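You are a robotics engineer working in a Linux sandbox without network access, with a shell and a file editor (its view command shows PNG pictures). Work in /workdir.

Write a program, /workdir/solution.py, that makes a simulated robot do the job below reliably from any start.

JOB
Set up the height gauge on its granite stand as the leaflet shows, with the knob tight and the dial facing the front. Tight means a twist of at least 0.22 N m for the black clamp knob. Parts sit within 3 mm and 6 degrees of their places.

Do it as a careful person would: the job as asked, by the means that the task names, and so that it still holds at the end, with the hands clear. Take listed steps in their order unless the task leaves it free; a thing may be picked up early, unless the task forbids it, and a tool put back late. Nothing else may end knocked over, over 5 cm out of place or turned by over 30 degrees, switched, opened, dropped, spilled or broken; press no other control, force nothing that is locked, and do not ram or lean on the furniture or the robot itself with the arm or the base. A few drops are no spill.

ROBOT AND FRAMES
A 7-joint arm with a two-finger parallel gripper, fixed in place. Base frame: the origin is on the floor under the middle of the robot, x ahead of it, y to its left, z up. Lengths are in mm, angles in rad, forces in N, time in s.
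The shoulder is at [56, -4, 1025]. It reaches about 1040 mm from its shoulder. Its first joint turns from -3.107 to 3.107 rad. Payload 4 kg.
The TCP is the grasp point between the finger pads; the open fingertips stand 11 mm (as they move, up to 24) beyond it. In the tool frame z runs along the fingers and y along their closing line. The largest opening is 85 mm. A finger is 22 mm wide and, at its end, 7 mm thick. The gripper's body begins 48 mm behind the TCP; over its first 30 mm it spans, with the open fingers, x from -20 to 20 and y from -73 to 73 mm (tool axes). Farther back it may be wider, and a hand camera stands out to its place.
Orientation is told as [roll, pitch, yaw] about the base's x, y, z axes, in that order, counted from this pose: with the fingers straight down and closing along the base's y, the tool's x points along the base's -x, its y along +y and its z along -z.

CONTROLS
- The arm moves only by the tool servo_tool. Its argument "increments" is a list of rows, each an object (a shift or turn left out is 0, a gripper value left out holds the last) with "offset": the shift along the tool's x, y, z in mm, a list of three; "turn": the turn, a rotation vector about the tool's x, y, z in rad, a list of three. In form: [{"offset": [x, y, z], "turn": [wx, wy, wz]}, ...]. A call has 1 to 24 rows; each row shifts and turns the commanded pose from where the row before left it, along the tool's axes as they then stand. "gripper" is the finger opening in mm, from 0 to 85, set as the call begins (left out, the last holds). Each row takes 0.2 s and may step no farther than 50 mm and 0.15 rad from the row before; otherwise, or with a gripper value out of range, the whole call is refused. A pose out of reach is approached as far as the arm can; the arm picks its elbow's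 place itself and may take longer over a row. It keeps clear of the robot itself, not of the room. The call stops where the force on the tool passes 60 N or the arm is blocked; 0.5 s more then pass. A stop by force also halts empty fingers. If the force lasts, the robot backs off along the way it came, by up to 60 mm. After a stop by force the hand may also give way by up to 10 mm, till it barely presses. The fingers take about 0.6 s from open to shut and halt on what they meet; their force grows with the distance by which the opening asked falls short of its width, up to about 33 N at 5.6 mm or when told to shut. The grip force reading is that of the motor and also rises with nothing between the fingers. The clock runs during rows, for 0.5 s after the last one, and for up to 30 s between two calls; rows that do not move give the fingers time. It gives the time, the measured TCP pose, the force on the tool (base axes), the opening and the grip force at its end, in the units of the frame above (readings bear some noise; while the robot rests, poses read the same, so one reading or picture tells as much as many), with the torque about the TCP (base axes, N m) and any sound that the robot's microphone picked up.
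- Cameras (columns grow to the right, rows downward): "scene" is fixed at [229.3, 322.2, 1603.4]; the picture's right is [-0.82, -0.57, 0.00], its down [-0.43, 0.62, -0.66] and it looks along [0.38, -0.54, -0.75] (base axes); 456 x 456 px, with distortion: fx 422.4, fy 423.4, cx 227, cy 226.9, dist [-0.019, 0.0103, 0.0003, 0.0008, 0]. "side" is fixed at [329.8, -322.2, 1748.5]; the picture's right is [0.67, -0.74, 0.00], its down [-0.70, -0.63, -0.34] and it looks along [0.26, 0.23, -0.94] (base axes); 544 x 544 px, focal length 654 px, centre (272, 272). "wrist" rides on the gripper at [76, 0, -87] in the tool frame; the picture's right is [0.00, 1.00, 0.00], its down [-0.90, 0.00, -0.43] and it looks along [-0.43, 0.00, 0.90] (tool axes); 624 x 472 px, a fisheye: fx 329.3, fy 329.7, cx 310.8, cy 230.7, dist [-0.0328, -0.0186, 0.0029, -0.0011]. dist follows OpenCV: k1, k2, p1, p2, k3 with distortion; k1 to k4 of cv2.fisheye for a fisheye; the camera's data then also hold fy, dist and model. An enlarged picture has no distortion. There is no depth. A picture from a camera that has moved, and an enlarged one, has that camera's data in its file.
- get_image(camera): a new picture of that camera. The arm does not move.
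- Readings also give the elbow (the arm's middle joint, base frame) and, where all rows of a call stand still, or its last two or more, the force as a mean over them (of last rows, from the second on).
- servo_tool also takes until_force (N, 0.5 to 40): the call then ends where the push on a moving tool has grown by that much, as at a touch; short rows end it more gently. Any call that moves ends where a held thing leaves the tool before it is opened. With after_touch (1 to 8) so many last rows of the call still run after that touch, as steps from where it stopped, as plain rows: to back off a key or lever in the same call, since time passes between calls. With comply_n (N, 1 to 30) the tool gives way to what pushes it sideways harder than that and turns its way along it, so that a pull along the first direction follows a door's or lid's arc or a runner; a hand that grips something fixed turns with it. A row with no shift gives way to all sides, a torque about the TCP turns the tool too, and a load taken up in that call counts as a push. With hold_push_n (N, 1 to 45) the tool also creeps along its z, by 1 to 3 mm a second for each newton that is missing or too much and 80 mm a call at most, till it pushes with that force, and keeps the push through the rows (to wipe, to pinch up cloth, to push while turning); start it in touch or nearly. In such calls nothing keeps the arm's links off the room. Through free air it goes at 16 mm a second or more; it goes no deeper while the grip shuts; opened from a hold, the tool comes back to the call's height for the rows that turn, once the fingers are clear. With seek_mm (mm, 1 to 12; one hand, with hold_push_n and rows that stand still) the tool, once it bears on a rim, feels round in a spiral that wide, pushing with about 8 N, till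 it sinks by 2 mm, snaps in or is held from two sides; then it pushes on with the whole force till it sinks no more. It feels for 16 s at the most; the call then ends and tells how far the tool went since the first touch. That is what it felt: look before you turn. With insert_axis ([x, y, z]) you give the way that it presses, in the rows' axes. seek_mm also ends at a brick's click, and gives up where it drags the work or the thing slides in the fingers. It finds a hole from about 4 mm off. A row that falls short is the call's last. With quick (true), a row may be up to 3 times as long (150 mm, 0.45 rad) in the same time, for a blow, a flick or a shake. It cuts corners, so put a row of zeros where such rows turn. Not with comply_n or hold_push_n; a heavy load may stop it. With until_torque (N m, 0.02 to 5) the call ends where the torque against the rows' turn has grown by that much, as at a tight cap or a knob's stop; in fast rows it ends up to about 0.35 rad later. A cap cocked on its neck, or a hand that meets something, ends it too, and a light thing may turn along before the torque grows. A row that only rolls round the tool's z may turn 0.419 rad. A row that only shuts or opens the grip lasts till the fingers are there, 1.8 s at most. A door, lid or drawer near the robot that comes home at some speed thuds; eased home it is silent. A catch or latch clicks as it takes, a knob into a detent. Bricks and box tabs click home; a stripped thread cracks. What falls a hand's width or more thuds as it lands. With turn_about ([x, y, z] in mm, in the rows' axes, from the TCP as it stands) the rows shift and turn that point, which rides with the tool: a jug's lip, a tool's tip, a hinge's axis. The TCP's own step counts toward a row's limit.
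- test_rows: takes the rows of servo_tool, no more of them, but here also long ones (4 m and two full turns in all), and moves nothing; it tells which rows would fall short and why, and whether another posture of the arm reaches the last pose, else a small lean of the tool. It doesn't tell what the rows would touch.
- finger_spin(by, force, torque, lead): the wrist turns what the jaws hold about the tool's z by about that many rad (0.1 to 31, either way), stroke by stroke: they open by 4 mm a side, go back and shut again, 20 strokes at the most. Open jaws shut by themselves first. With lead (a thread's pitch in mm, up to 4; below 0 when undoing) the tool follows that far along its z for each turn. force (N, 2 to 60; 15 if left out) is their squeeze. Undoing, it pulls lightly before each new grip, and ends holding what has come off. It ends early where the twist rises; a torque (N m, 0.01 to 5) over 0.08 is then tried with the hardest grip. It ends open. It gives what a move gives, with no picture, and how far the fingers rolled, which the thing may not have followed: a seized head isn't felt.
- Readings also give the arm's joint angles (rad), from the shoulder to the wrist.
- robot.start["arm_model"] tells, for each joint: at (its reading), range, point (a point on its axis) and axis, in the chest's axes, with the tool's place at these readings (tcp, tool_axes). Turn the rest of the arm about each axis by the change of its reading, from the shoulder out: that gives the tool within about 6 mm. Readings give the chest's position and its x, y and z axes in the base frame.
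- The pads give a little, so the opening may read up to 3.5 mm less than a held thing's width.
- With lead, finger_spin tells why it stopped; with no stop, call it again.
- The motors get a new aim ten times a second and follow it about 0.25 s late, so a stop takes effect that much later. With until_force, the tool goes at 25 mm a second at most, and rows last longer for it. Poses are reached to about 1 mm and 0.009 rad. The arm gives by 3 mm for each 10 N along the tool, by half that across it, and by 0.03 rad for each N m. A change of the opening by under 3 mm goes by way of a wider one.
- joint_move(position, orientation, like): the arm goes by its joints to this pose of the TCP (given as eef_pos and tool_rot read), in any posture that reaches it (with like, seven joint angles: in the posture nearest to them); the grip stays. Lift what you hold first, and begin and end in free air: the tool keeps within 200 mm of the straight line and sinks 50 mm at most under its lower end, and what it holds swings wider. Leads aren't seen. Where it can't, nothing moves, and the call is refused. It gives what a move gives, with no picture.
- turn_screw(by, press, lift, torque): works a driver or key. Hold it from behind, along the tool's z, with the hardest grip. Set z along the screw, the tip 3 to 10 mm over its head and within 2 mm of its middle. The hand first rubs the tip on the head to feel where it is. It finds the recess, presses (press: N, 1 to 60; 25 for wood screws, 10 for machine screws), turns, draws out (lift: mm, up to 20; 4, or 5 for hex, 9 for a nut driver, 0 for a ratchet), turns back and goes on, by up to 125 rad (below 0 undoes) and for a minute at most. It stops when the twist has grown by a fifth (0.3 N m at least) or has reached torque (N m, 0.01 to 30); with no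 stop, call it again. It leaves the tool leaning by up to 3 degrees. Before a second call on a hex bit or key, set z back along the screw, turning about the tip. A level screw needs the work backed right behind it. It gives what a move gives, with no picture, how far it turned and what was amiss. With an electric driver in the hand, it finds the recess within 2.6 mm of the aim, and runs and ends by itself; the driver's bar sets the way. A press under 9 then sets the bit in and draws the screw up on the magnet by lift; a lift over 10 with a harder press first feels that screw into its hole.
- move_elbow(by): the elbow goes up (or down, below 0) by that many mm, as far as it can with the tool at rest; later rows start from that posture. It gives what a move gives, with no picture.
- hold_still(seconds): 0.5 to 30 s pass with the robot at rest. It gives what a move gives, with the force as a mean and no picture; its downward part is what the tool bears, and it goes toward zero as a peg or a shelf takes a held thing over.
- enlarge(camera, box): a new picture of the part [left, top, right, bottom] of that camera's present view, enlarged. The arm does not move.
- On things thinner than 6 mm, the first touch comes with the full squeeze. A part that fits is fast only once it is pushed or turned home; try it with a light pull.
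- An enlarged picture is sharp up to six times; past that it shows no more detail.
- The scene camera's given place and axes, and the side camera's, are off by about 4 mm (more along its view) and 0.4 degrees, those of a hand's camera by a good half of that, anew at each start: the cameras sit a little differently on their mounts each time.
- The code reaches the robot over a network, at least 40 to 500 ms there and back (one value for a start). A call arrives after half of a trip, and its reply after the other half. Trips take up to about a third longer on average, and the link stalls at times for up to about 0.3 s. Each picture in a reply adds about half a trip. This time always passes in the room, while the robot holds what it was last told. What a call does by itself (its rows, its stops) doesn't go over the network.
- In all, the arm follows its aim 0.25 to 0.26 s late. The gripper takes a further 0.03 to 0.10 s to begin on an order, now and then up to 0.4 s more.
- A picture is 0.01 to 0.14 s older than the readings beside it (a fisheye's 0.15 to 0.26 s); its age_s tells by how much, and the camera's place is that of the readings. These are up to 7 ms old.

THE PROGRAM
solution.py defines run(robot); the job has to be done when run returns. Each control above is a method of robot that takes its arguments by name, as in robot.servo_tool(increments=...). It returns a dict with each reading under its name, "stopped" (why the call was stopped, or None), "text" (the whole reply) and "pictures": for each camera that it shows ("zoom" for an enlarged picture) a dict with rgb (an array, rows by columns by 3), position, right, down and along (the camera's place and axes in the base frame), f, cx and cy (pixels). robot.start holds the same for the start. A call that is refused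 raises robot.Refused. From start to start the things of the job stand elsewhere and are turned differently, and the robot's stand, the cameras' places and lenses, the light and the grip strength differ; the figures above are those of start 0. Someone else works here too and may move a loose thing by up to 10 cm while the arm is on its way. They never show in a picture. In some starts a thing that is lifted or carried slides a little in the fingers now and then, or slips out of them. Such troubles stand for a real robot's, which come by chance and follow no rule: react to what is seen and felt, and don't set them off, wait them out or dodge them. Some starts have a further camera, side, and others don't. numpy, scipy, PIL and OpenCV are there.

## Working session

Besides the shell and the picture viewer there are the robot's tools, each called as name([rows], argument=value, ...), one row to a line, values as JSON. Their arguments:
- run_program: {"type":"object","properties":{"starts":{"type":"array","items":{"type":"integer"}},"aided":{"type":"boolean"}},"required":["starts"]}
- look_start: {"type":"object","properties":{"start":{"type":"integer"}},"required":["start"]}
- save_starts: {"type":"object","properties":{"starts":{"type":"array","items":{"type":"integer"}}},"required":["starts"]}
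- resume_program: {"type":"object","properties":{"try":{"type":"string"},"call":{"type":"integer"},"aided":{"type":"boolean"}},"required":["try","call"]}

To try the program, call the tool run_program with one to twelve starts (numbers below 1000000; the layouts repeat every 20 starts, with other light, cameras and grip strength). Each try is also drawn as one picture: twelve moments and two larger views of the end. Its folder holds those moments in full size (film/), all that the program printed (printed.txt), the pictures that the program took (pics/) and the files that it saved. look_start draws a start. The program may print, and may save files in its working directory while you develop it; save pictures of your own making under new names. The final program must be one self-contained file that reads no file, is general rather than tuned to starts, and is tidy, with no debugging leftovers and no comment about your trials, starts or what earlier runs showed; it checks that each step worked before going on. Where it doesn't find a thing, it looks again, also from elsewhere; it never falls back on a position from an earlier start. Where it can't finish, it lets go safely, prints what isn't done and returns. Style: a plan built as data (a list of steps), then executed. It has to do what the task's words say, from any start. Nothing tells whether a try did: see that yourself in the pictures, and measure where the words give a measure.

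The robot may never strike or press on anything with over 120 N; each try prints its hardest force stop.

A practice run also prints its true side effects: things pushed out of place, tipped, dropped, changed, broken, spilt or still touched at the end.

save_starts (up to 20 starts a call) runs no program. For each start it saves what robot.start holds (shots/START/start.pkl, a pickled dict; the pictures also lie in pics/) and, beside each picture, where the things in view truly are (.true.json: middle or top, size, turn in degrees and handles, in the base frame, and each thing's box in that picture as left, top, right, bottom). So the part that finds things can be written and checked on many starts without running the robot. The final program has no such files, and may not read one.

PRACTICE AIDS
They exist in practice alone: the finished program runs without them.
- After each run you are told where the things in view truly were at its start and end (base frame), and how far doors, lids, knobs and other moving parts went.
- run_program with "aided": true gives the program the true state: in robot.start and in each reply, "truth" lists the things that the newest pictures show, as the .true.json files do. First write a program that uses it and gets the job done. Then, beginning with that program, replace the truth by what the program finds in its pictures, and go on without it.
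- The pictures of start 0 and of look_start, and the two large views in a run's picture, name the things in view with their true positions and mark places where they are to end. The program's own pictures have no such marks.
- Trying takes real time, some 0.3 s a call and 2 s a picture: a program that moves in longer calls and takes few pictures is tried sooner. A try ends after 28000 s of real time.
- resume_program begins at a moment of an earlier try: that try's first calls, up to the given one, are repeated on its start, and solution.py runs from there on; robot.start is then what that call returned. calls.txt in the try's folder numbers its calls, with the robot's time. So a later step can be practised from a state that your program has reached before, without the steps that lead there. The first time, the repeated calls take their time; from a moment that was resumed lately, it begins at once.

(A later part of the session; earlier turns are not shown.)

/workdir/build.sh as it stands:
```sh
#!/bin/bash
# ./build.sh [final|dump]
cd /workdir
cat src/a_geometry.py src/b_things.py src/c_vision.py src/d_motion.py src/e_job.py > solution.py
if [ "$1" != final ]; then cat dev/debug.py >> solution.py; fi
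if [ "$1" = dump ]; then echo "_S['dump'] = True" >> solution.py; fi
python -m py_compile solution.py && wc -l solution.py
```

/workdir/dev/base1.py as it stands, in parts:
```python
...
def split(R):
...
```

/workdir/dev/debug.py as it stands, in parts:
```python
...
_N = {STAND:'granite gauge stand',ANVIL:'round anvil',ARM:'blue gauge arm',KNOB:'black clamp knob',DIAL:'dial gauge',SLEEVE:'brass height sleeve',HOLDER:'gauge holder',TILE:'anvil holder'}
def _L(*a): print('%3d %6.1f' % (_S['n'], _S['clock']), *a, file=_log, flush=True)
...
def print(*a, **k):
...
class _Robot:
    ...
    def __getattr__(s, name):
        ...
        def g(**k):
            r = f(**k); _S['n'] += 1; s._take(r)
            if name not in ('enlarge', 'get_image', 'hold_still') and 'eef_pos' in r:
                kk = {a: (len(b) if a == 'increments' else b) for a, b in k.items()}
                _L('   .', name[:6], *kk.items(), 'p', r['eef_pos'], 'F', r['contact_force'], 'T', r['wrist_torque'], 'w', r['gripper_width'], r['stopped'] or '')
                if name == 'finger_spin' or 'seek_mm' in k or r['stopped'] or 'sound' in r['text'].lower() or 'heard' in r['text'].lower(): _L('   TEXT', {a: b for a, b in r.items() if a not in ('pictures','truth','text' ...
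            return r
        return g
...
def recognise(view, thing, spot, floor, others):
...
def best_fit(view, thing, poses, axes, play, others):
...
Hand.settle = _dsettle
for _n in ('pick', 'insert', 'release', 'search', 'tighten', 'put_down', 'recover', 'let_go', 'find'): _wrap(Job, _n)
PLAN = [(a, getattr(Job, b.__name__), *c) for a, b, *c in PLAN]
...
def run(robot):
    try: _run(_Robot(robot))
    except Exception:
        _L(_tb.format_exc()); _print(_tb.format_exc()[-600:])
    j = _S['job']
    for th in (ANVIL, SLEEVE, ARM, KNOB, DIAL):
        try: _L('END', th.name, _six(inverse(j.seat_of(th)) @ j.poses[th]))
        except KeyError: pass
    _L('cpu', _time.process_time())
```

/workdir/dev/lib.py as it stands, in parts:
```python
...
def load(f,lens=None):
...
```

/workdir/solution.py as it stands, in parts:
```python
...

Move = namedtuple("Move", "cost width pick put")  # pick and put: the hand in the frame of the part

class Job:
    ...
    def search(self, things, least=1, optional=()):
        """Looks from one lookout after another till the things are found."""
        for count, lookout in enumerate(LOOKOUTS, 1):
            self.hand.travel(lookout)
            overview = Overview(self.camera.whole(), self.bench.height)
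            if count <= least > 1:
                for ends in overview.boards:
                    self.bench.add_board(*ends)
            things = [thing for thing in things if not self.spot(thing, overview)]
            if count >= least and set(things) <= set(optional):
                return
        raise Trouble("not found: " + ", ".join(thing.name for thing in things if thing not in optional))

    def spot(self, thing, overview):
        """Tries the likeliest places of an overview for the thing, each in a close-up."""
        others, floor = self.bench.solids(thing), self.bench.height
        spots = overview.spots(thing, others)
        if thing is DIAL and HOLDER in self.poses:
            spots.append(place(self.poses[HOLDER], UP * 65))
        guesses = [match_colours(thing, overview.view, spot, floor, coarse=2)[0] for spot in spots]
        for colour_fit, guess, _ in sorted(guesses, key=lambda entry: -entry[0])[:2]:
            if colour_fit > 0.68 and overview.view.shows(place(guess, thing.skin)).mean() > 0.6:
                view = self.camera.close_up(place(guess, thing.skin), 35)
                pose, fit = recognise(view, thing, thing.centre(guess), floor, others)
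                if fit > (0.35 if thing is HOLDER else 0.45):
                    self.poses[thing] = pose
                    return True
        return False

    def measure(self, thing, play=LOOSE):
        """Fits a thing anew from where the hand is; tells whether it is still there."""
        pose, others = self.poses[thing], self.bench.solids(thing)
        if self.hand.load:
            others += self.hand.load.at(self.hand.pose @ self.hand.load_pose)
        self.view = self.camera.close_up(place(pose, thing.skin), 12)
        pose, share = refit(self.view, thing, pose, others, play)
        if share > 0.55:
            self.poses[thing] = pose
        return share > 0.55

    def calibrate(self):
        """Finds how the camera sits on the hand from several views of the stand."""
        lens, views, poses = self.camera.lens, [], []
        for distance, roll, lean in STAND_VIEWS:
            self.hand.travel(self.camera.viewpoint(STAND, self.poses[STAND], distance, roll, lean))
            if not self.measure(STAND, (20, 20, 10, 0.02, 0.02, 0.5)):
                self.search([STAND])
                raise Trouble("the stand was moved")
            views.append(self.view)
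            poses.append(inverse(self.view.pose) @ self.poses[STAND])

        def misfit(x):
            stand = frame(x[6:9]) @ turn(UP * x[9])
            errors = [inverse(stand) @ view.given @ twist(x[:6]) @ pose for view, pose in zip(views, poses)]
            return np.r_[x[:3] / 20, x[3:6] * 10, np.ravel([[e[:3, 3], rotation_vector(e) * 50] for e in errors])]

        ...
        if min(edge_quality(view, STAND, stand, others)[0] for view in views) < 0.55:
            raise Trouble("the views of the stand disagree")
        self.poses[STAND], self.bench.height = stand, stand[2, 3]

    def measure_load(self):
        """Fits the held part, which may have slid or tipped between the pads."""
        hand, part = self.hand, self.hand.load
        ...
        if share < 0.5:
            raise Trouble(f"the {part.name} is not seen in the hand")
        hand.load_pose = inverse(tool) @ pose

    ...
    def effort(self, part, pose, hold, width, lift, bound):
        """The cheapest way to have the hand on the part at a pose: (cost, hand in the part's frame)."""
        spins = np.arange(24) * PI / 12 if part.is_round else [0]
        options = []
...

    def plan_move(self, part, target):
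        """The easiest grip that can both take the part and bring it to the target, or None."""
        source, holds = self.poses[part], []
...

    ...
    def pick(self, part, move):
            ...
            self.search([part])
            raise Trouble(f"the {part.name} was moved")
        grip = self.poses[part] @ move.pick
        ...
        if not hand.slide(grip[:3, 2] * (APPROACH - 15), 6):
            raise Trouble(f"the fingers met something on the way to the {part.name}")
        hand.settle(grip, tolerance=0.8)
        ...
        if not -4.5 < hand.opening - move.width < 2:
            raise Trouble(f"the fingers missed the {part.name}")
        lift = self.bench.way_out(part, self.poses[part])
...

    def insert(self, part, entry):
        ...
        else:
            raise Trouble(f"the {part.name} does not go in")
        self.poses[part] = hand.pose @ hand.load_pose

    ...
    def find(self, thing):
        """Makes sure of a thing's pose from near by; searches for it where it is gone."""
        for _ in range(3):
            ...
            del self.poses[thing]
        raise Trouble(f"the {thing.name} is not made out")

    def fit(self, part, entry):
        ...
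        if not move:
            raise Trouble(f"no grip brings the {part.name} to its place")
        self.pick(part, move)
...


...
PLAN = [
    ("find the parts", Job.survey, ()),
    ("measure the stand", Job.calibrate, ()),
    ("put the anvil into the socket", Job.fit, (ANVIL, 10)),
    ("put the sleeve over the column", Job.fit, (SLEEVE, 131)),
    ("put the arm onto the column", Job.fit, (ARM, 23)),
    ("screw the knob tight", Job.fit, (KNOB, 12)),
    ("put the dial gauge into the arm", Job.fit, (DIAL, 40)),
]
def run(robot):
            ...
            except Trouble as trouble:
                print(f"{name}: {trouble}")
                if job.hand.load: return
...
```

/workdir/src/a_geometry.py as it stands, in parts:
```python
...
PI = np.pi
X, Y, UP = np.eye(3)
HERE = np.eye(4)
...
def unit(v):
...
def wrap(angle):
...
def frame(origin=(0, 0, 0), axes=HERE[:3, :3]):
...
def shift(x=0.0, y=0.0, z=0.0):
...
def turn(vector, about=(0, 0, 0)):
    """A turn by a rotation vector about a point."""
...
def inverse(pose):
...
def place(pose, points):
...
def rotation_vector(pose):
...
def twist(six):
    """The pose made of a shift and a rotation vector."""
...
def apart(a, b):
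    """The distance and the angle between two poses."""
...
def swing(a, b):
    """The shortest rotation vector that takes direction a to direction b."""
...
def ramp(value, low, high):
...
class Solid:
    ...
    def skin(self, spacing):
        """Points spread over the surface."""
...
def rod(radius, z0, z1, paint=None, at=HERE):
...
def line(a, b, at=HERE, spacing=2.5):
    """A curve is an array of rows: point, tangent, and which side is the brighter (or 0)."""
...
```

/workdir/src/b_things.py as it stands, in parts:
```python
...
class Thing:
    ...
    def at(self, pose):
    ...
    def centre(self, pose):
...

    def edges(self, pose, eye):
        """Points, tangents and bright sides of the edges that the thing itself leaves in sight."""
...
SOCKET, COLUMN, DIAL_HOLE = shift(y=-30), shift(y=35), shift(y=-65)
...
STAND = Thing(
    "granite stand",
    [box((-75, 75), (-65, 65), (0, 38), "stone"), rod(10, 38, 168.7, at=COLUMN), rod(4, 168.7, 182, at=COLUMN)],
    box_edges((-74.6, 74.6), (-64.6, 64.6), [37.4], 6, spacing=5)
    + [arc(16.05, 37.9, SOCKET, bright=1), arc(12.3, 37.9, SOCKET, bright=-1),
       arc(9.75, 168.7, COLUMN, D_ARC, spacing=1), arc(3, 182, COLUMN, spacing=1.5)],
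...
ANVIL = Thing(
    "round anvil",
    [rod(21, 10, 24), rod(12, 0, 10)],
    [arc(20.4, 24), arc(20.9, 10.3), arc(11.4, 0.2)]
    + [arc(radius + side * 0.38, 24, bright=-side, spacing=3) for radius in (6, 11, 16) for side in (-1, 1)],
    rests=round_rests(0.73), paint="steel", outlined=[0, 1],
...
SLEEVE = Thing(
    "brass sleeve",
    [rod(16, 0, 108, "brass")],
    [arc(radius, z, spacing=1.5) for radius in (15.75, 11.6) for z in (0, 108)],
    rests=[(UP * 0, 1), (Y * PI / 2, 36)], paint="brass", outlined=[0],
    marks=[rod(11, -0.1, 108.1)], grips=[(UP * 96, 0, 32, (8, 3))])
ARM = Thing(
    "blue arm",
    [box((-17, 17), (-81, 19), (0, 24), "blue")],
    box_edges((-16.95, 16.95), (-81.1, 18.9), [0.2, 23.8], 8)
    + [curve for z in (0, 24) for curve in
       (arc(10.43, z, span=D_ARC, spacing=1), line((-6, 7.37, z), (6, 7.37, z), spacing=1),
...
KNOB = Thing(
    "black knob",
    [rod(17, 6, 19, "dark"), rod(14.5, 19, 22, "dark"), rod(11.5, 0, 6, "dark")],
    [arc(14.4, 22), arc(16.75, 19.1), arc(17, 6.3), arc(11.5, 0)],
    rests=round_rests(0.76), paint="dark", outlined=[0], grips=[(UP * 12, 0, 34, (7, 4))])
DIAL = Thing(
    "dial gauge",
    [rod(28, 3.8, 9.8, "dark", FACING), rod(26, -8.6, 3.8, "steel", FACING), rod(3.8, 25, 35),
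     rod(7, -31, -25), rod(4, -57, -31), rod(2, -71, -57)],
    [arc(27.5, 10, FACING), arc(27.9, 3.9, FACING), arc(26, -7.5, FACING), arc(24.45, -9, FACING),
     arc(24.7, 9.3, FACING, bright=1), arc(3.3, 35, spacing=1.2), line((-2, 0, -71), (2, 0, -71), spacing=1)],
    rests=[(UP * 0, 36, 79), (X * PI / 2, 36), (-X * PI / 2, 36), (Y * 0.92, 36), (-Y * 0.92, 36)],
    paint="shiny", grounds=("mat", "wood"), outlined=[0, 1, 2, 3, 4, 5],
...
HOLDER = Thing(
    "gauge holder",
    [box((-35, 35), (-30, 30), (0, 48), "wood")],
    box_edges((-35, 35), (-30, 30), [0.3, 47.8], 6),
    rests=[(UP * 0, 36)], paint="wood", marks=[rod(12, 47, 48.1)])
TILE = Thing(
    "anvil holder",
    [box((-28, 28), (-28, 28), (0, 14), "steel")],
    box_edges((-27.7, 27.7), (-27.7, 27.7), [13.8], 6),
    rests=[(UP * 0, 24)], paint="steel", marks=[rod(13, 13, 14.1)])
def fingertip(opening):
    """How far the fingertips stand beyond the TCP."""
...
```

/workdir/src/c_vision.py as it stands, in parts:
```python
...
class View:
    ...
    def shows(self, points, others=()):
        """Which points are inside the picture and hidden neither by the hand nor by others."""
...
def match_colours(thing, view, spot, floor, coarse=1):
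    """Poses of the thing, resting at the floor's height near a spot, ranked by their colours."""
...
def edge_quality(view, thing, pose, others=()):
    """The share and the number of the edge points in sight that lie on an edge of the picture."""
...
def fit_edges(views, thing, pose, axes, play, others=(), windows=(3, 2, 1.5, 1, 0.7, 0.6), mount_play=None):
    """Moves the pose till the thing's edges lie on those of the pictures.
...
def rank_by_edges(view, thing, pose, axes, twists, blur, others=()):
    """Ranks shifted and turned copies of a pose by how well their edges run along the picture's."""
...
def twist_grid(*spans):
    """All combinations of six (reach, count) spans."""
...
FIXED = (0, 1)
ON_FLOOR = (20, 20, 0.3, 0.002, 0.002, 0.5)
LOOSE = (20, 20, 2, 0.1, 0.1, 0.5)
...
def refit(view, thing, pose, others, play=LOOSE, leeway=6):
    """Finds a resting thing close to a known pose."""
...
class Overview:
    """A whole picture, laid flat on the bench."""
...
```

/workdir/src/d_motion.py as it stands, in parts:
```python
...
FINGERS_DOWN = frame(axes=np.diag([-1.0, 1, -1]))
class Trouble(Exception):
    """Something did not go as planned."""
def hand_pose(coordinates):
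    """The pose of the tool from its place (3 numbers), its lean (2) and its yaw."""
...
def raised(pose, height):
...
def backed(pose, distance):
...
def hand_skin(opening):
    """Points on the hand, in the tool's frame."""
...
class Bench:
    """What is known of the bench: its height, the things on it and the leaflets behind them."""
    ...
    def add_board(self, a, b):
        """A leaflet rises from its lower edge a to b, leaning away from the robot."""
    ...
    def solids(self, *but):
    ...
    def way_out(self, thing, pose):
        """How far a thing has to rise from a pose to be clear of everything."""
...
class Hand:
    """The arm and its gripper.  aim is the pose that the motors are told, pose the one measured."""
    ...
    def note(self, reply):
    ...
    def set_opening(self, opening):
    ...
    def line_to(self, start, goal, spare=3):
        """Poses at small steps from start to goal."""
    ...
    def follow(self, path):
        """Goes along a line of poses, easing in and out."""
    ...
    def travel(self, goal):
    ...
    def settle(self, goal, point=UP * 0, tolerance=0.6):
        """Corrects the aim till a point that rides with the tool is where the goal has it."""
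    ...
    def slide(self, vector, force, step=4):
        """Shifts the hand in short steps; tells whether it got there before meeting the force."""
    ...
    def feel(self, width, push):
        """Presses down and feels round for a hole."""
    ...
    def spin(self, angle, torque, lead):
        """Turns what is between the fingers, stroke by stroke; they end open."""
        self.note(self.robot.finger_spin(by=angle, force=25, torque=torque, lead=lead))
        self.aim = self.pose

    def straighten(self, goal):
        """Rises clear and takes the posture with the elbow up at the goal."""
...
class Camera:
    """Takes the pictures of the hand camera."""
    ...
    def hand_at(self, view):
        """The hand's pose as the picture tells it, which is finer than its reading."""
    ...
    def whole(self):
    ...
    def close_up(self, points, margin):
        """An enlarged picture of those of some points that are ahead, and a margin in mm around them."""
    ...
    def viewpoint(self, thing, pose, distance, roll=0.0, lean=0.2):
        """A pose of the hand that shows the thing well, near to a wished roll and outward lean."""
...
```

View /workdir/pics/a.png

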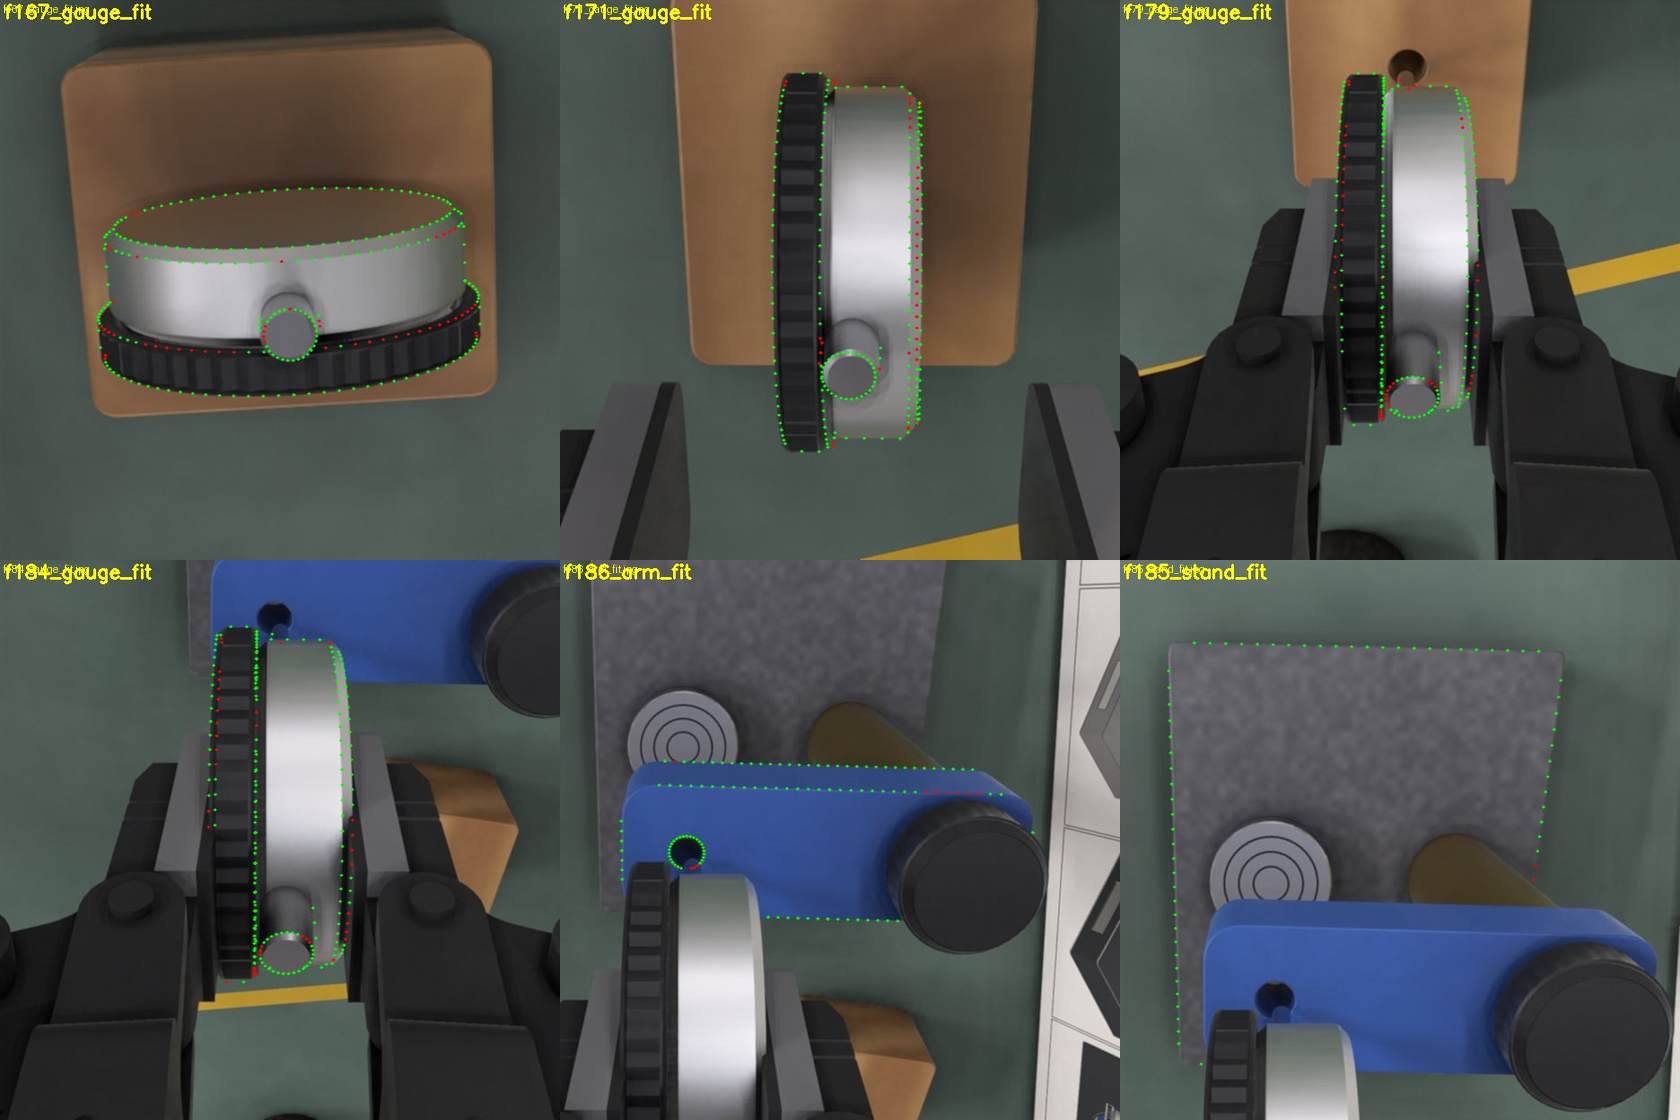

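```bash
cd /workdir && python - <<'E'
def rep(a,b):
    global s
    assert a in s, a
    s=s.replace(a,b)
p='src/b_things.py'; s=open(p).read()
rep("rod(7, -31, -25), rod(4, -57, -31), rod(2, -71, -57)]","rod(7, -31.5, -25), rod(4, -57.5, -31.5), rod(2, -71.5, -57.5)]")
rep("line((-2, 0, -71), (2, 0, -71), spacing=1)","line((-1, 0, -71.5), (1, 0, -71.5), spacing=1)")
rep("rests=[(UP * 0, 36, 79),","rests=[(UP * 0, 36, 79.5),")
rep('''    def edges(self, pose, eye):''','''    def laid(self, pose, floor):
        """The way to rest on a floor that is nearest to a pose."""
        rest = max((rest for rest, _ in self.rests), key=lambda rest: rest[2, :3] @ pose[2, :3])
        up = pose[2, :3]
        wanted = rest[2, :3]
        if self.is_round:
            rest = max((rest for rest, _ in self.rests), key=lambda rest: -abs(rest[2, 2] - pose[2, 2]))
            wanted = unit(up * [1, 1, 0]) * np.hypot(*rest[2, :2]) + UP * rest[2, 2]
        pose = turn(swing(pose[:3, :3] @ wanted, UP), self.centre(pose)) @ pose
        return shift(z=floor + rest[2, 3] - pose[2, 3]) @ pose

    def edges(self, pose, eye):''')
open(p,'w').write(s)

p='src/d_motion.py'; s=open(p).read()
rep('''        self.note(self.robot.finger_spin(by=angle, force=25, torque=torque, lead=lead))
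        self.aim = self.pose
''','''        self.load = None
        self.note(self.robot.finger_spin(by=angle, force=25, torque=torque, lead=lead))
        self.aim = self.pose
        return self.reply["stopped"]
''')
rep('''"""Turns what is between the fingers, stroke by stroke; they end open."""''','''"""Turns what is between the fingers, stroke by stroke, and lets go; tells why it stopped early."""''')
open(p,'w').write(s)
E
cat > src/e_job.py <<'E'

# ---------------------------------------------------------------- the job

BENCH_HEIGHT = 740  # a first guess; it is measured at the stand
LOOKOUTS = [hand_pose(np.array([x, y, z, 0, -lean, PI + yaw])) for x, y, z, lean, yaw in (
    (440, 0, 1090, 0.44, 0), (440, -220, 1090, 0.44, 0), (440, 220, 1090, 0.44, 0),
    (620, -200, 1070, 0.44, -0.3), (620, 150, 1070, 0.44, 0.3), (360, -120, 1070, 0.1, 0), (360, 180, 1070, 0.1, 0))]
HOME = hand_pose(np.array([440, 0, 1120, 0, 0, PI]))
STAND_VIEWS = [(380, 0, 0.45), (280, 1.6, 0.3), (240, 0, 0), (240, 0, 0.6), (280, -1.6, 0.3)]  # distance, roll, lean
FINGER_ROOM, APPROACH = 18, 55
PITCH, TIGHT = 1.25, 0.32  # the knob's thread, and its twist in N m
ATTEMPTS = 6

Move = namedtuple("Move", "cost width pick put")  # pick and put: the hand in the frame of the part
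Seat = namedtuple("Seat", "pose entry rest")  # on the stand; the heights over it where the part enters and stops
SEATS = {ANVIL: Seat(SOCKET @ shift(z=28), 10, 0), SLEEVE: Seat(COLUMN @ shift(z=38), 131, 0),
         ARM: Seat(COLUMN @ shift(z=146), 23, 0), KNOB: Seat(COLUMN @ shift(z=170), 12, 7.7),
         DIAL: Seat(SOCKET @ shift(z=201.5), 40, 0)}


class Job:
    def __init__(self, robot):
        self.robot, self.bench = robot, Bench(BENCH_HEIGHT)
        self.hand = Hand(robot, self.bench)
        self.camera = Camera(robot, self.hand)
        self.poses = self.bench.poses
        self.fitted = []

    # ---- finding things

    def survey(self):
        self.hand.straighten(HOME)
        self.hand.set_opening(85)
        self.search([STAND, HOLDER, TILE, ARM, SLEEVE, ANVIL, KNOB, DIAL], least=3, optional=[HOLDER, TILE])

    def search(self, things, least=1, optional=()):
        """Looks from one lookout after another till the things are found."""
        for count, lookout in enumerate(LOOKOUTS, 1):
            self.hand.travel(lookout)
            overview = Overview(self.camera.whole(), self.bench.height)
            if count <= least > 1:
                for ends in overview.boards:
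                    self.bench.add_board(*ends)
            things = [thing for thing in things if not self.spot(thing, overview)]
            if count >= least and set(things) <= set(optional):
                return
        raise Trouble("not found: " + ", ".join(thing.name for thing in things if thing not in optional))

    def spot(self, thing, overview):
        """Tries the likeliest places of an overview for the thing, each in a close-up."""
        others, floor = self.bench.solids(thing), self.bench.height
        spots = overview.spots(thing, others)
        if thing is DIAL and HOLDER in self.poses:
            spots.append(place(self.poses[HOLDER], UP * 65))
        guesses = [match_colours(thing, overview.view, spot, floor, coarse=2)[0] for spot in spots]
        for colour_fit, guess, _ in sorted(guesses, key=lambda entry: -entry[0])[:2]:
            if colour_fit > 0.68 and overview.view.shows(place(guess, thing.skin)).mean() > 0.6:
                view = self.camera.close_up(place(guess, thing.skin), 35)
                pose, fit = recognise(view, thing, thing.centre(guess), floor, others)
                if fit > (0.35 if thing is HOLDER else 0.45):
                    self.poses[thing] = pose
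                    return True
        return False

    def measure(self, thing, play=LOOSE):
        """Fits a thing anew from where the hand is; tells whether it is still there."""
        pose, others = self.poses[thing], self.bench.solids(thing)
        if self.hand.load:
            others += self.hand.load.at(self.hand.pose @ self.hand.load_pose)
        self.view = self.camera.close_up(place(pose, thing.skin), 12)
        pose, share = refit(self.view, thing, pose, others, play)
        if play is LOOSE:
            flat = thing.laid(pose, self.bench.height)
            if apart(flat, pose)[0] < 8:
                flat, flat_share = best_fit(self.view, thing, [flat], frame(thing.centre(flat)), ON_FLOOR, others)
                if flat_share > 0.9 * share:
                    pose, share = flat, flat_share
        if share > 0.55:
            self.poses[thing] = pose
        return share > 0.55

    def find(self, thing):
        """Makes sure of a thing's pose from near by; searches for it where it is gone."""
        for _ in range(3):
            if thing not in self.poses:
                self.search([thing])
            self.hand.travel(self.camera.viewpoint(thing, self.poses[thing], 150 + 1.6 * thing.radius))
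            if self.measure(thing):
                return
            del self.poses[thing]
        raise Trouble(f"the {thing.name} is not made out")

    def calibrate(self):
        """Finds how the camera sits on the hand from several views of the stand."""
        lens, views, poses = self.camera.lens, [], []
        if STAND not in self.poses:
            self.search([STAND])
        for distance, roll, lean in STAND_VIEWS:
            self.hand.travel(self.camera.viewpoint(STAND, self.poses[STAND], distance, roll, lean))
            if not self.measure(STAND, (20, 20, 10, 0.02, 0.02, 0.5)):
                del self.poses[STAND]
                raise Trouble("the stand was moved")
            views.append(self.view)
            poses.append(inverse(self.view.pose) @ self.poses[STAND])

        def misfit(x):
            stand = frame(x[6:9]) @ turn(UP * x[9])
            errors = [inverse(stand) @ view.given @ twist(x[:6]) @ pose for view, pose in zip(views, poses)]
            return np.r_[x[:3] / 20, x[3:6] * 10, np.ravel([[e[:3, 3], rotation_vector(e) * 50] for e in errors])]

        stand = self.poses[STAND]
        x = least_squares(misfit, np.r_[np.zeros(6), stand[:3, 3], np.arctan2(stand[1, 0], stand[0, 0])]).x
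        lens.mount, stand, others = twist(x[:6]), frame(x[6:9]) @ turn(UP * x[9]), self.bench.solids(STAND)
        stand = fit_edges(views, STAND, stand, stand, (20, 20, 5, 0.001, 0.001, 0.5), others,
                          (1.5, 1, 1, 0.7, 0.6, 0.6), mount_play=[2] * 3 + [0.005] * 3)
        if min(edge_quality(view, STAND, stand, others)[0] for view in views) < 0.55:
            lens.mount = HERE
            raise Trouble("the views of the stand disagree")
        self.poses[STAND], self.bench.height = stand, stand[2, 3]

    def measure_load(self):
        """Fits the held part, which may have slid or tipped between the pads."""
        hand, part = self.hand, self.hand.load
        view = self.camera.close_up(place(hand.pose @ hand.load_pose, part.skin), 12)
        tool = self.camera.hand_at(view)
        pose, axes = tool @ hand.load_pose, tool @ shift(z=fingertip(hand.opening) - 10)
        twists = twist_grid((5, 11), FIXED, (10, 21), FIXED, (0.2, 21), FIXED)
        guesses = [pose] + rank_by_edges(view, part, pose, axes, twists, 0.6)
        pose, share = best_fit(view, part, guesses, axes, (5, 0.2, 5, 0.002, 0.1, 0.002), ())
        if share < 0.5:
            raise Trouble(f"the {part.name} is not seen in the hand")
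        hand.load_pose = inverse(tool) @ pose

    # ---- planning grips

    def effort(self, part, pose, hold, width, lift, bound):
        """The cheapest way to have the hand on the part at a pose: (cost, hand in the part's frame)."""
        spins = np.arange(24) * PI / 12 if part.is_round else [0]
        options = []
        for hold in [turn(UP * spin) @ hold for spin in spins]:
            grip = pose @ hold
            stops = [grip, backed(grip, APPROACH), raised(grip, lift)]
            if grip[2, 2] < -0.2 and abs(grip[2, 1]) < 0.15:
                options.append((max(map(self.hand.reach.strain, stops)) + 10 * abs(grip[2, 1]), hold, stops))
        best = bound, None
        for strain, hold, stops in sorted(options, key=lambda entry: entry[0]):
            if strain >= best[0]:
                break
            wide = hand_skin(min(width + FINGER_ROOM, 85))
            points = np.vstack([wide, hand_skin(width)])
            tips = points[:, 2] > -12
            tip_room = min(self.bench.room(place(stop, points[tips]), part) for stop in stops[:2])
            room = min(self.bench.room(place(stop, points[~tips]), part) for stop in stops)
            own = min(s.distance(place(hold, wide[wide[:, 2] < -44])).min() for s in part.solids)
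            cost = strain + 4 * ramp(room, 20, 2)
            if min(tip_room, room - 1, own - 2) > 1.2 and cost < best[0]:
                best = cost, hold
        return best

    def plan_move(self, part, target):
        """The easiest grip that can both take the part and bring it to the target, or None."""
        source, holds = self.poses[part], []
        lifts = [self.bench.way_out(part, pose) for pose in (source, target)]
        for point, heading, width, depths in part.grips:
            for lean, depth in itertools.product(np.radians(np.arange(-135, 136, 7.5)), depths):
                hold = frame(point) @ turn(UP * heading) @ turn(Y * lean) @ FINGERS_DOWN
                cost = 4 * abs(lean) + 0.25 * (depths[0] - depth) + width / 25
                holds.append((cost, width, backed(hold, fingertip(width) - depth)))
        best = Move(np.inf, None, None, None)
        for cost, width, hold in sorted(holds, key=lambda entry: entry[0]):
            if cost >= best.cost:
                break
            pick_cost, pick = self.effort(part, source, hold, width, lifts[0], best.cost - cost)
            if pick is not None:
                put_cost, put = self.effort(part, target, hold, width, lifts[1], best.cost - cost - pick_cost)
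                if put is not None:
                    best = Move(cost + pick_cost + put_cost, width, pick, put)
        return best if best.width else None

    # ---- handling the parts

    def seat_of(self, part):
        return self.poses[STAND] @ SEATS[part].pose

    def is_seated(self, part):
        error = inverse(self.seat_of(part)) @ self.poses[part]
        tilt = np.linalg.norm(swing(UP, error[:3, 2]))
        yaw = 0 if part.is_round else abs(np.arctan2(error[1, 0], error[0, 0]))
        return np.linalg.norm(error[:3, 3]) < 2.5 and tilt < 0.075 and yaw < (0.03 if part is ARM else 0.06)

    def grip(self, part, move):
        hand = self.hand
        hand.set_opening(move.width + FINGER_ROOM)
        hand.travel(backed(self.poses[part] @ move.pick, APPROACH))
        if not self.measure(part):
            del self.poses[part]
            raise Trouble(f"the {part.name} was moved")
        grip = self.poses[part] @ move.pick
        hand.follow(hand.line_to(hand.aim, backed(grip, APPROACH - 15)))
        hand.settle(backed(grip, APPROACH - 15), tolerance=1.5)
        if not hand.slide(grip[:3, 2] * (APPROACH - 15), 6):
            raise Trouble(f"the fingers met something on the way to the {part.name}")
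        hand.settle(grip, tolerance=0.8)
        hand.set_opening(0)
        if not -4.5 < hand.opening - move.width < 2:
            raise Trouble(f"the fingers missed the {part.name}")

    def pick(self, part, move):
        hand = self.hand
        self.grip(part, move)
        lift = self.bench.way_out(part, self.poses.pop(part))
        hand.load, hand.load_pose, hand.load_width = part, inverse(move.pick), hand.opening
        hand.follow(hand.line_to(hand.aim, raised(hand.aim, lift)))
        self.measure_load()
        hand.load_pose = hand.load_pose @ move.pick @ inverse(move.put)

    def insert(self, part):
        """Lowers the held part to its seat, feeling for the hole where it meets the rim."""
        hand, (_, entry, rest) = self.hand, SEATS[part]
        lift = self.bench.way_out(part, self.seat_of(part))
        hand.travel(raised(self.seat_of(part), lift) @ inverse(hand.load_pose))
        self.measure_load()
        if not self.measure(STAND, ON_FLOOR):
            raise Trouble("the stand was moved")
        seat = self.seat_of(part)
        if part is DIAL:
            self.poses[ARM] = self.seat_of(ARM)
            if self.measure(ARM, ON_FLOOR):
                seat[:2, 3] = (self.poses[ARM] @ DIAL_HOLE)[:2, 3]
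        goal = seat @ inverse(hand.load_pose)
        tip = place(hand.load_pose, UP * part.skin[:, 2].min())
        hand.settle(raised(goal, lift), tip, 1.0)
        hand.slide(UP * (entry + 2.5 - lift), 6)
        hand.settle(raised(goal, entry + 2.5), tip)
        for _ in range(3):
            if hand.slide(UP * -8, 6, step=1):
                hand.slide(UP * (goal[2, 3] - hand.pose[2, 3] - 4), 6)
            if hand.pose[2, 3] < goal[2, 3] + rest + 2.5:
                break
            hand.feel(4, 10)
            if hand.pose[2, 3] < goal[2, 3] + rest + 2.5:
                break
        else:
            raise Trouble(f"the {part.name} does not go in")
        self.poses[part] = raised(seat, rest)

    def tighten(self):
        for _ in range(6):
            if self.hand.spin(31, TIGHT, PITCH):
                break
        self.poses[KNOB] = self.seat_of(KNOB)

    def release(self):
        hand = self.hand
        hand.load = None
        hand.set_opening(hand.load_width + FINGER_ROOM)
        hand.follow(hand.line_to(hand.aim, backed(hand.aim, APPROACH)))

    def fit(self, part):
        if self.hand.load is not part:
            self.find(part)
            if self.is_seated(part):
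                return
            move = self.plan_move(part, self.seat_of(part))
            if not move:
                raise Trouble(f"no grip brings the {part.name} to its place")
            self.pick(part, move)
        self.insert(part)
        if part is KNOB:
            self.tighten()
        self.release()
        if not (self.measure(part) and self.is_seated(part)):
            raise Trouble(f"the {part.name} does not sit right")

    def inspect(self):
        self.hand.travel(self.camera.viewpoint(STAND, self.poses[STAND], 330, lean=0.5))
        self.measure(STAND, ON_FLOOR)
        for part in SEATS:
            self.measure(part)
        self.hand.travel(HOME)

    def recover(self):
        """Gets the hand clear after trouble."""
        hand = self.hand
        hand.aim = hand.pose
        if hand.load:
            lift = self.bench.way_out(hand.load, hand.pose @ hand.load_pose)
            hand.follow(hand.line_to(hand.aim, raised(hand.aim, lift)))
        else:
            hand.set_opening(hand.opening + FINGER_ROOM)
            if hand.room(hand.pose) < 15:
                hand.follow(hand.line_to(hand.aim, backed(hand.aim, APPROACH)))


PLAN = [
    ("find the parts", Job.survey, ()),
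    ("measure the stand", Job.calibrate, ()),
    ("put the anvil into the socket", Job.fit, (ANVIL,)),
    ("put the sleeve over the column", Job.fit, (SLEEVE,)),
    ("put the arm onto the column", Job.fit, (ARM,)),
    ("screw the knob tight", Job.fit, (KNOB,)),
    ("put the dial gauge into the arm", Job.fit, (DIAL,)),
    ("look the gauge over", Job.inspect, ()),
]


def run(robot):
    job = Job(robot)
    for name, action, arguments in PLAN:
        for attempt in range(3):
            try:
                action(job, *arguments)
                break
            except (Trouble, robot.Refused) as trouble:
                print(f"{name}: {trouble}")
                job.recover()
        else:
            return
E
python - <<'E'
p='/workdir/dev/debug.py'; s=open(p).read()
s=s.replace("if name == 'finger_spin' or 'seek_mm' in k or r['stopped'] or 'sound' in r['text'].lower() or 'heard' in r['text'].lower(): _L('   TEXT', {a: b for a, b in r.items() if a not in ('pictures','truth','text','eef_pos','tool_rot','contact_force','wrist_torque','joint angles','elbow','chest position','chest axes','clock')}, r['text'].split('clock')[0][:400].replace('\\n', ' / '))",
"""x = {a: b for a, b in r.items() if a not in ('pictures','truth','text','eef_pos','tool_rot','contact_force','wrist_torque','joint angles','elbow','chest position','chest axes','clock','stopped','gripper_width','grasp_force','mean force') and not a.startswith(('joints allow', 'stopped in'))}
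                if x or (r['stopped'] and 'as was asked' not in r['stopped']): _L('   TEXT', x, (r['stopped'] or '')[:90])""")
s=s.replace("r['gripper_width'], r['stopped'] or '')","r['gripper_width'], 'STOP' if r['stopped'] else '')")
s=s.replace("""    j = _S['job']
""","""    j = _S['job']; T = _S['T']
    if T.get(_N[STAND]):
        st = frame(T[_N[STAND]]['centre']) @ turn(UP * np.radians(T[_N[STAND]]['yaw'])) @ shift(z=-91); out = []
        for th in SEATS:
            t = T.get(_N[th])
            if t: out.append('%s %s t%d%s' % (th.name.split()[-1][:5], np.round(place(inverse(st), np.array(t['centre'])) - th.centre(SEATS[th].pose)).astype(int).tolist(), t['tilt'], '' if th.is_round else ' y%d' % np.degrees(wrap(np.radians(t['yaw'] - T[_N[STAND]]['yaw'])))))
        _L('TRUE', *out)
""")
s=s.replace("for _n in ('pick',","for _n in ('grip', 'pick',")
open(p,'w').write(s)
E
cat > dev/sum.sh <<'E'
#!/bin/bash
# sum.sh NNN : one summary per start
for d in /workdir/runs/$1_start*; do echo "== $(basename $d) $(tail -1 $d/log.txt | tr -s ' ')"; grep -a "PRINT\|TRUE\|Error\|left the tool" $d/log.txt | grep -av TEXT | tr -s ' ' | cut -c1-190; done
E
chmod +x dev/sum.sh; ./build.sh
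```

```text
1363 solution.py
```

run_program(starts=[40,42,43,44,45], aided=true)

```text
start 40: the program ran to its end; ended at 303 s after 168 calls; force stops 0; side effects: none; picture: runs/017_start40/film.png
truly, at the start (base frame, mm): granite gauge stand middle [653.0, -102.0, 831.0], turned 103.0 degrees; round anvil middle [480.0, -69.0, 752.0], turned 65.0 degrees; brass height sleeve middle [470.0, -178.0, 794.0], turned -98.0 degrees; blue gauge arm middle [601.0, -366.0, 752.0], turned -96.0 degrees; dial gauge middle [717.0, -245.0, 801.0], turned 177.0 degrees; black clamp knob middle [533.0, -234.0, 751.0], turned -99.0 degrees; anvil holder middle [520.0, 90.0, 747.0], turned -90.0 degrees
truly, at the end (base frame, mm): granite gauge stand middle [653.0, -102.0, 831.0], turned 103.0 degrees; round anvil middle [682.0, -95.0, 780.0], turned 50.0 degrees; brass height sleeve middle [618.0, -110.0, 832.0], turned -92.0 degrees; blue gauge arm middle [649.0, -103.0, 897.0], turned 103.0 degrees; dial gauge middle [717.0, -245.0, 801.0], turned 177.0 degrees; black clamp knob middle [515.0, -242.0, 757.0], turned -70.0 degrees; gauge holder middle [680.0, -250.0, 764.0], turned -90.0 degrees; worn felt middle [590.0, -530.0, 752.0], turned -90.0 degrees; anvil holder middle [520.0, 90.0, 747.0], turned -90.0 degrees; leaflet middle [862.0, -30.0, 873.0], turned -92.0 degrees
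screw the knob tight: the black knob slipped out of the fingers
screw the knob tight: no grip brings the black knob to its place
screw the knob tight: no grip brings the black knob to its place

start 42: the program ran to its end; ended at 525 s after 220 calls; force stops 0; side effects: none; picture: runs/017_start42/film.png
truly, at the start (base frame, mm): granite gauge stand middle [530.0, 30.0, 831.0], turned -90.0 degrees; round anvil middle [387.0, 28.0, 752.0], turned -117.0 degrees; brass height sleeve middle [634.0, 8.0, 794.0], turned 59.0 degrees; blue gauge arm middle [371.0, -84.0, 752.0], turned 166.0 degrees; dial gauge middle [620.0, -167.0, 801.0], turned -98.0 degrees; black clamp knob middle [501.0, -162.0, 751.0], turned -36.0 degrees; anvil holder middle [420.0, 190.0, 747.0], turned -90.0 degrees; blue hose plug middle [375.0, 445.0, 748.0], turned -176.0 degrees; green hose plug middle [425.0, 445.0, 748.0], turned -176.0 degrees; red hose plug middle [475.0, 445.0, 748.0], turned -176.0 degrees; yellow hose plug middle [525.0, 445.0, 748.0], turned -176.0 degrees
truly, at the end (base frame, mm): granite gauge stand middle [530.0, 30.0, 831.0], turned -90.0 degrees; round anvil middle [500.0, 30.0, 780.0], turned -71.0 degrees; brass height sleeve middle [565.0, 31.0, 832.0], turned 46.0 degrees; blue gauge arm middle [534.0, 30.0, 898.0], turned -90.0 degrees; dial gauge middle [500.0, 31.0, 923.0], turned -90.0 degrees; black clamp knob middle [565.0, 30.0, 921.0], turned -34.0 degrees; anvil holder middle [420.0, 190.0, 747.0], turned -90.0 degrees; gauge holder middle [619.0, -167.0, 764.0], turned -98.0 degrees
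put the anvil into the socket: the fingers missed the round anvil

start 43: the program ran to its end; ended at 616 s after 224 calls; force stops 0; side effects: none; picture: runs/017_start43/film.png
truly, at the start (base frame, mm): granite gauge stand middle [609.0, -166.0, 831.0], turned -26.0 degrees; round anvil middle [591.0, 33.0, 752.0], turned 32.0 degrees; brass height sleeve middle [543.0, -303.0, 794.0], turned -26.0 degrees; blue gauge arm middle [449.0, -197.0, 752.0], turned 15.0 degrees; dial gauge middle [645.0, -386.0, 801.0], turned -77.0 degrees; black clamp knob middle [382.0, -393.0, 751.0], turned -37.0 degrees; gauge holder middle [645.0, -386.0, 764.0], turned -77.0 degrees; anvil holder middle [470.0, -10.0, 747.0], turned -90.0 degrees
truly, at the end (base frame, mm): granite gauge stand middle [609.0, -166.0, 831.0], turned -26.0 degrees; round anvil middle [596.0, -193.0, 780.0], turned 80.0 degrees; brass height sleeve middle [624.0, -135.0, 832.0], turned 3.0 degrees; blue gauge arm middle [611.0, -162.0, 898.0], turned -27.0 degrees; dial gauge middle [596.0, -193.0, 923.0], turned -27.0 degrees; black clamp knob middle [624.0, -134.0, 921.0], turned -33.0 degrees; anvil holder middle [470.0, -10.0, 747.0], turned -90.0 degrees; blue hose plug middle [425.0, 244.0, 748.0], turned -176.0 degrees; green hose plug middle [475.0, 244.0, 748.0], turned -176.0 degrees
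put the anvil into the socket: the fingers missed the round anvil

start 44: the program ran to its end; ended at 573 s after 213 calls; force stops 0; side effects: none; picture: runs/017_start44/film.png
truly, at the start (base frame, mm): granite gauge stand middle [658.0, -129.0, 831.0], turned -83.0 degrees; round anvil middle [697.0, 155.0, 752.0], turned 70.0 degrees; brass height sleeve middle [471.0, -65.0, 794.0], turned -39.0 degrees; blue gauge arm middle [538.0, -63.0, 752.0], turned -6.0 degrees; dial gauge middle [705.0, -314.0, 801.0], turned -101.0 degrees; black clamp knob middle [554.0, -268.0, 751.0], turned 6.0 degrees
truly, at the end (base frame, mm): granite gauge stand middle [658.0, -129.0, 831.0], turned -82.0 degrees; round anvil middle [628.0, -133.0, 780.0], turned 19.0 degrees; brass height sleeve middle [692.0, -125.0, 832.0], turned -42.0 degrees; blue gauge arm middle [662.0, -128.0, 898.0], turned -83.0 degrees; dial gauge middle [628.0, -133.0, 923.0], turned -82.0 degrees; black clamp knob middle [692.0, -124.0, 921.0], turned 3.0 degrees; anvil holder middle [570.0, 40.0, 747.0], turned -90.0 degrees
screw the knob tight: the black knob was moved

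start 45: the program ran to its end; ended at 534 s after 231 calls; force stops 0; side effects: none; picture: runs/017_start45/film.png
truly, at the start (base frame, mm): granite gauge stand middle [627.0, -95.0, 831.0], turned -97.0 degrees; round anvil middle [688.0, 69.0, 752.0], turned 28.0 degrees; brass height sleeve middle [477.0, -100.0, 794.0], turned -119.0 degrees; blue gauge arm middle [462.0, -240.0, 752.0], turned -147.0 degrees; dial gauge middle [671.0, -296.0, 801.0], turned -67.0 degrees; black clamp knob middle [582.0, -237.0, 751.0], turned 22.0 degrees; gauge holder middle [671.0, -295.0, 764.0], turned -67.0 degrees; anvil holder middle [520.0, 90.0, 747.0], turned -90.0 degrees
truly, at the end (base frame, mm): granite gauge stand middle [628.0, -95.0, 831.0], turned -97.0 degrees; round anvil middle [597.0, -92.0, 780.0], turned -26.0 degrees; brass height sleeve middle [663.0, -99.0, 832.0], turned -111.0 degrees; blue gauge arm middle [632.0, -95.0, 898.0], turned -97.0 degrees; dial gauge middle [598.0, -91.0, 923.0], turned -97.0 degrees; black clamp knob middle [662.0, -99.0, 921.0], turned -17.0 degrees; anvil holder middle [520.0, 90.0, 747.0], turned -90.0 degrees
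screw the knob tight: the black knob was moved
put the dial gauge into the arm: the hand is far off its aim
```

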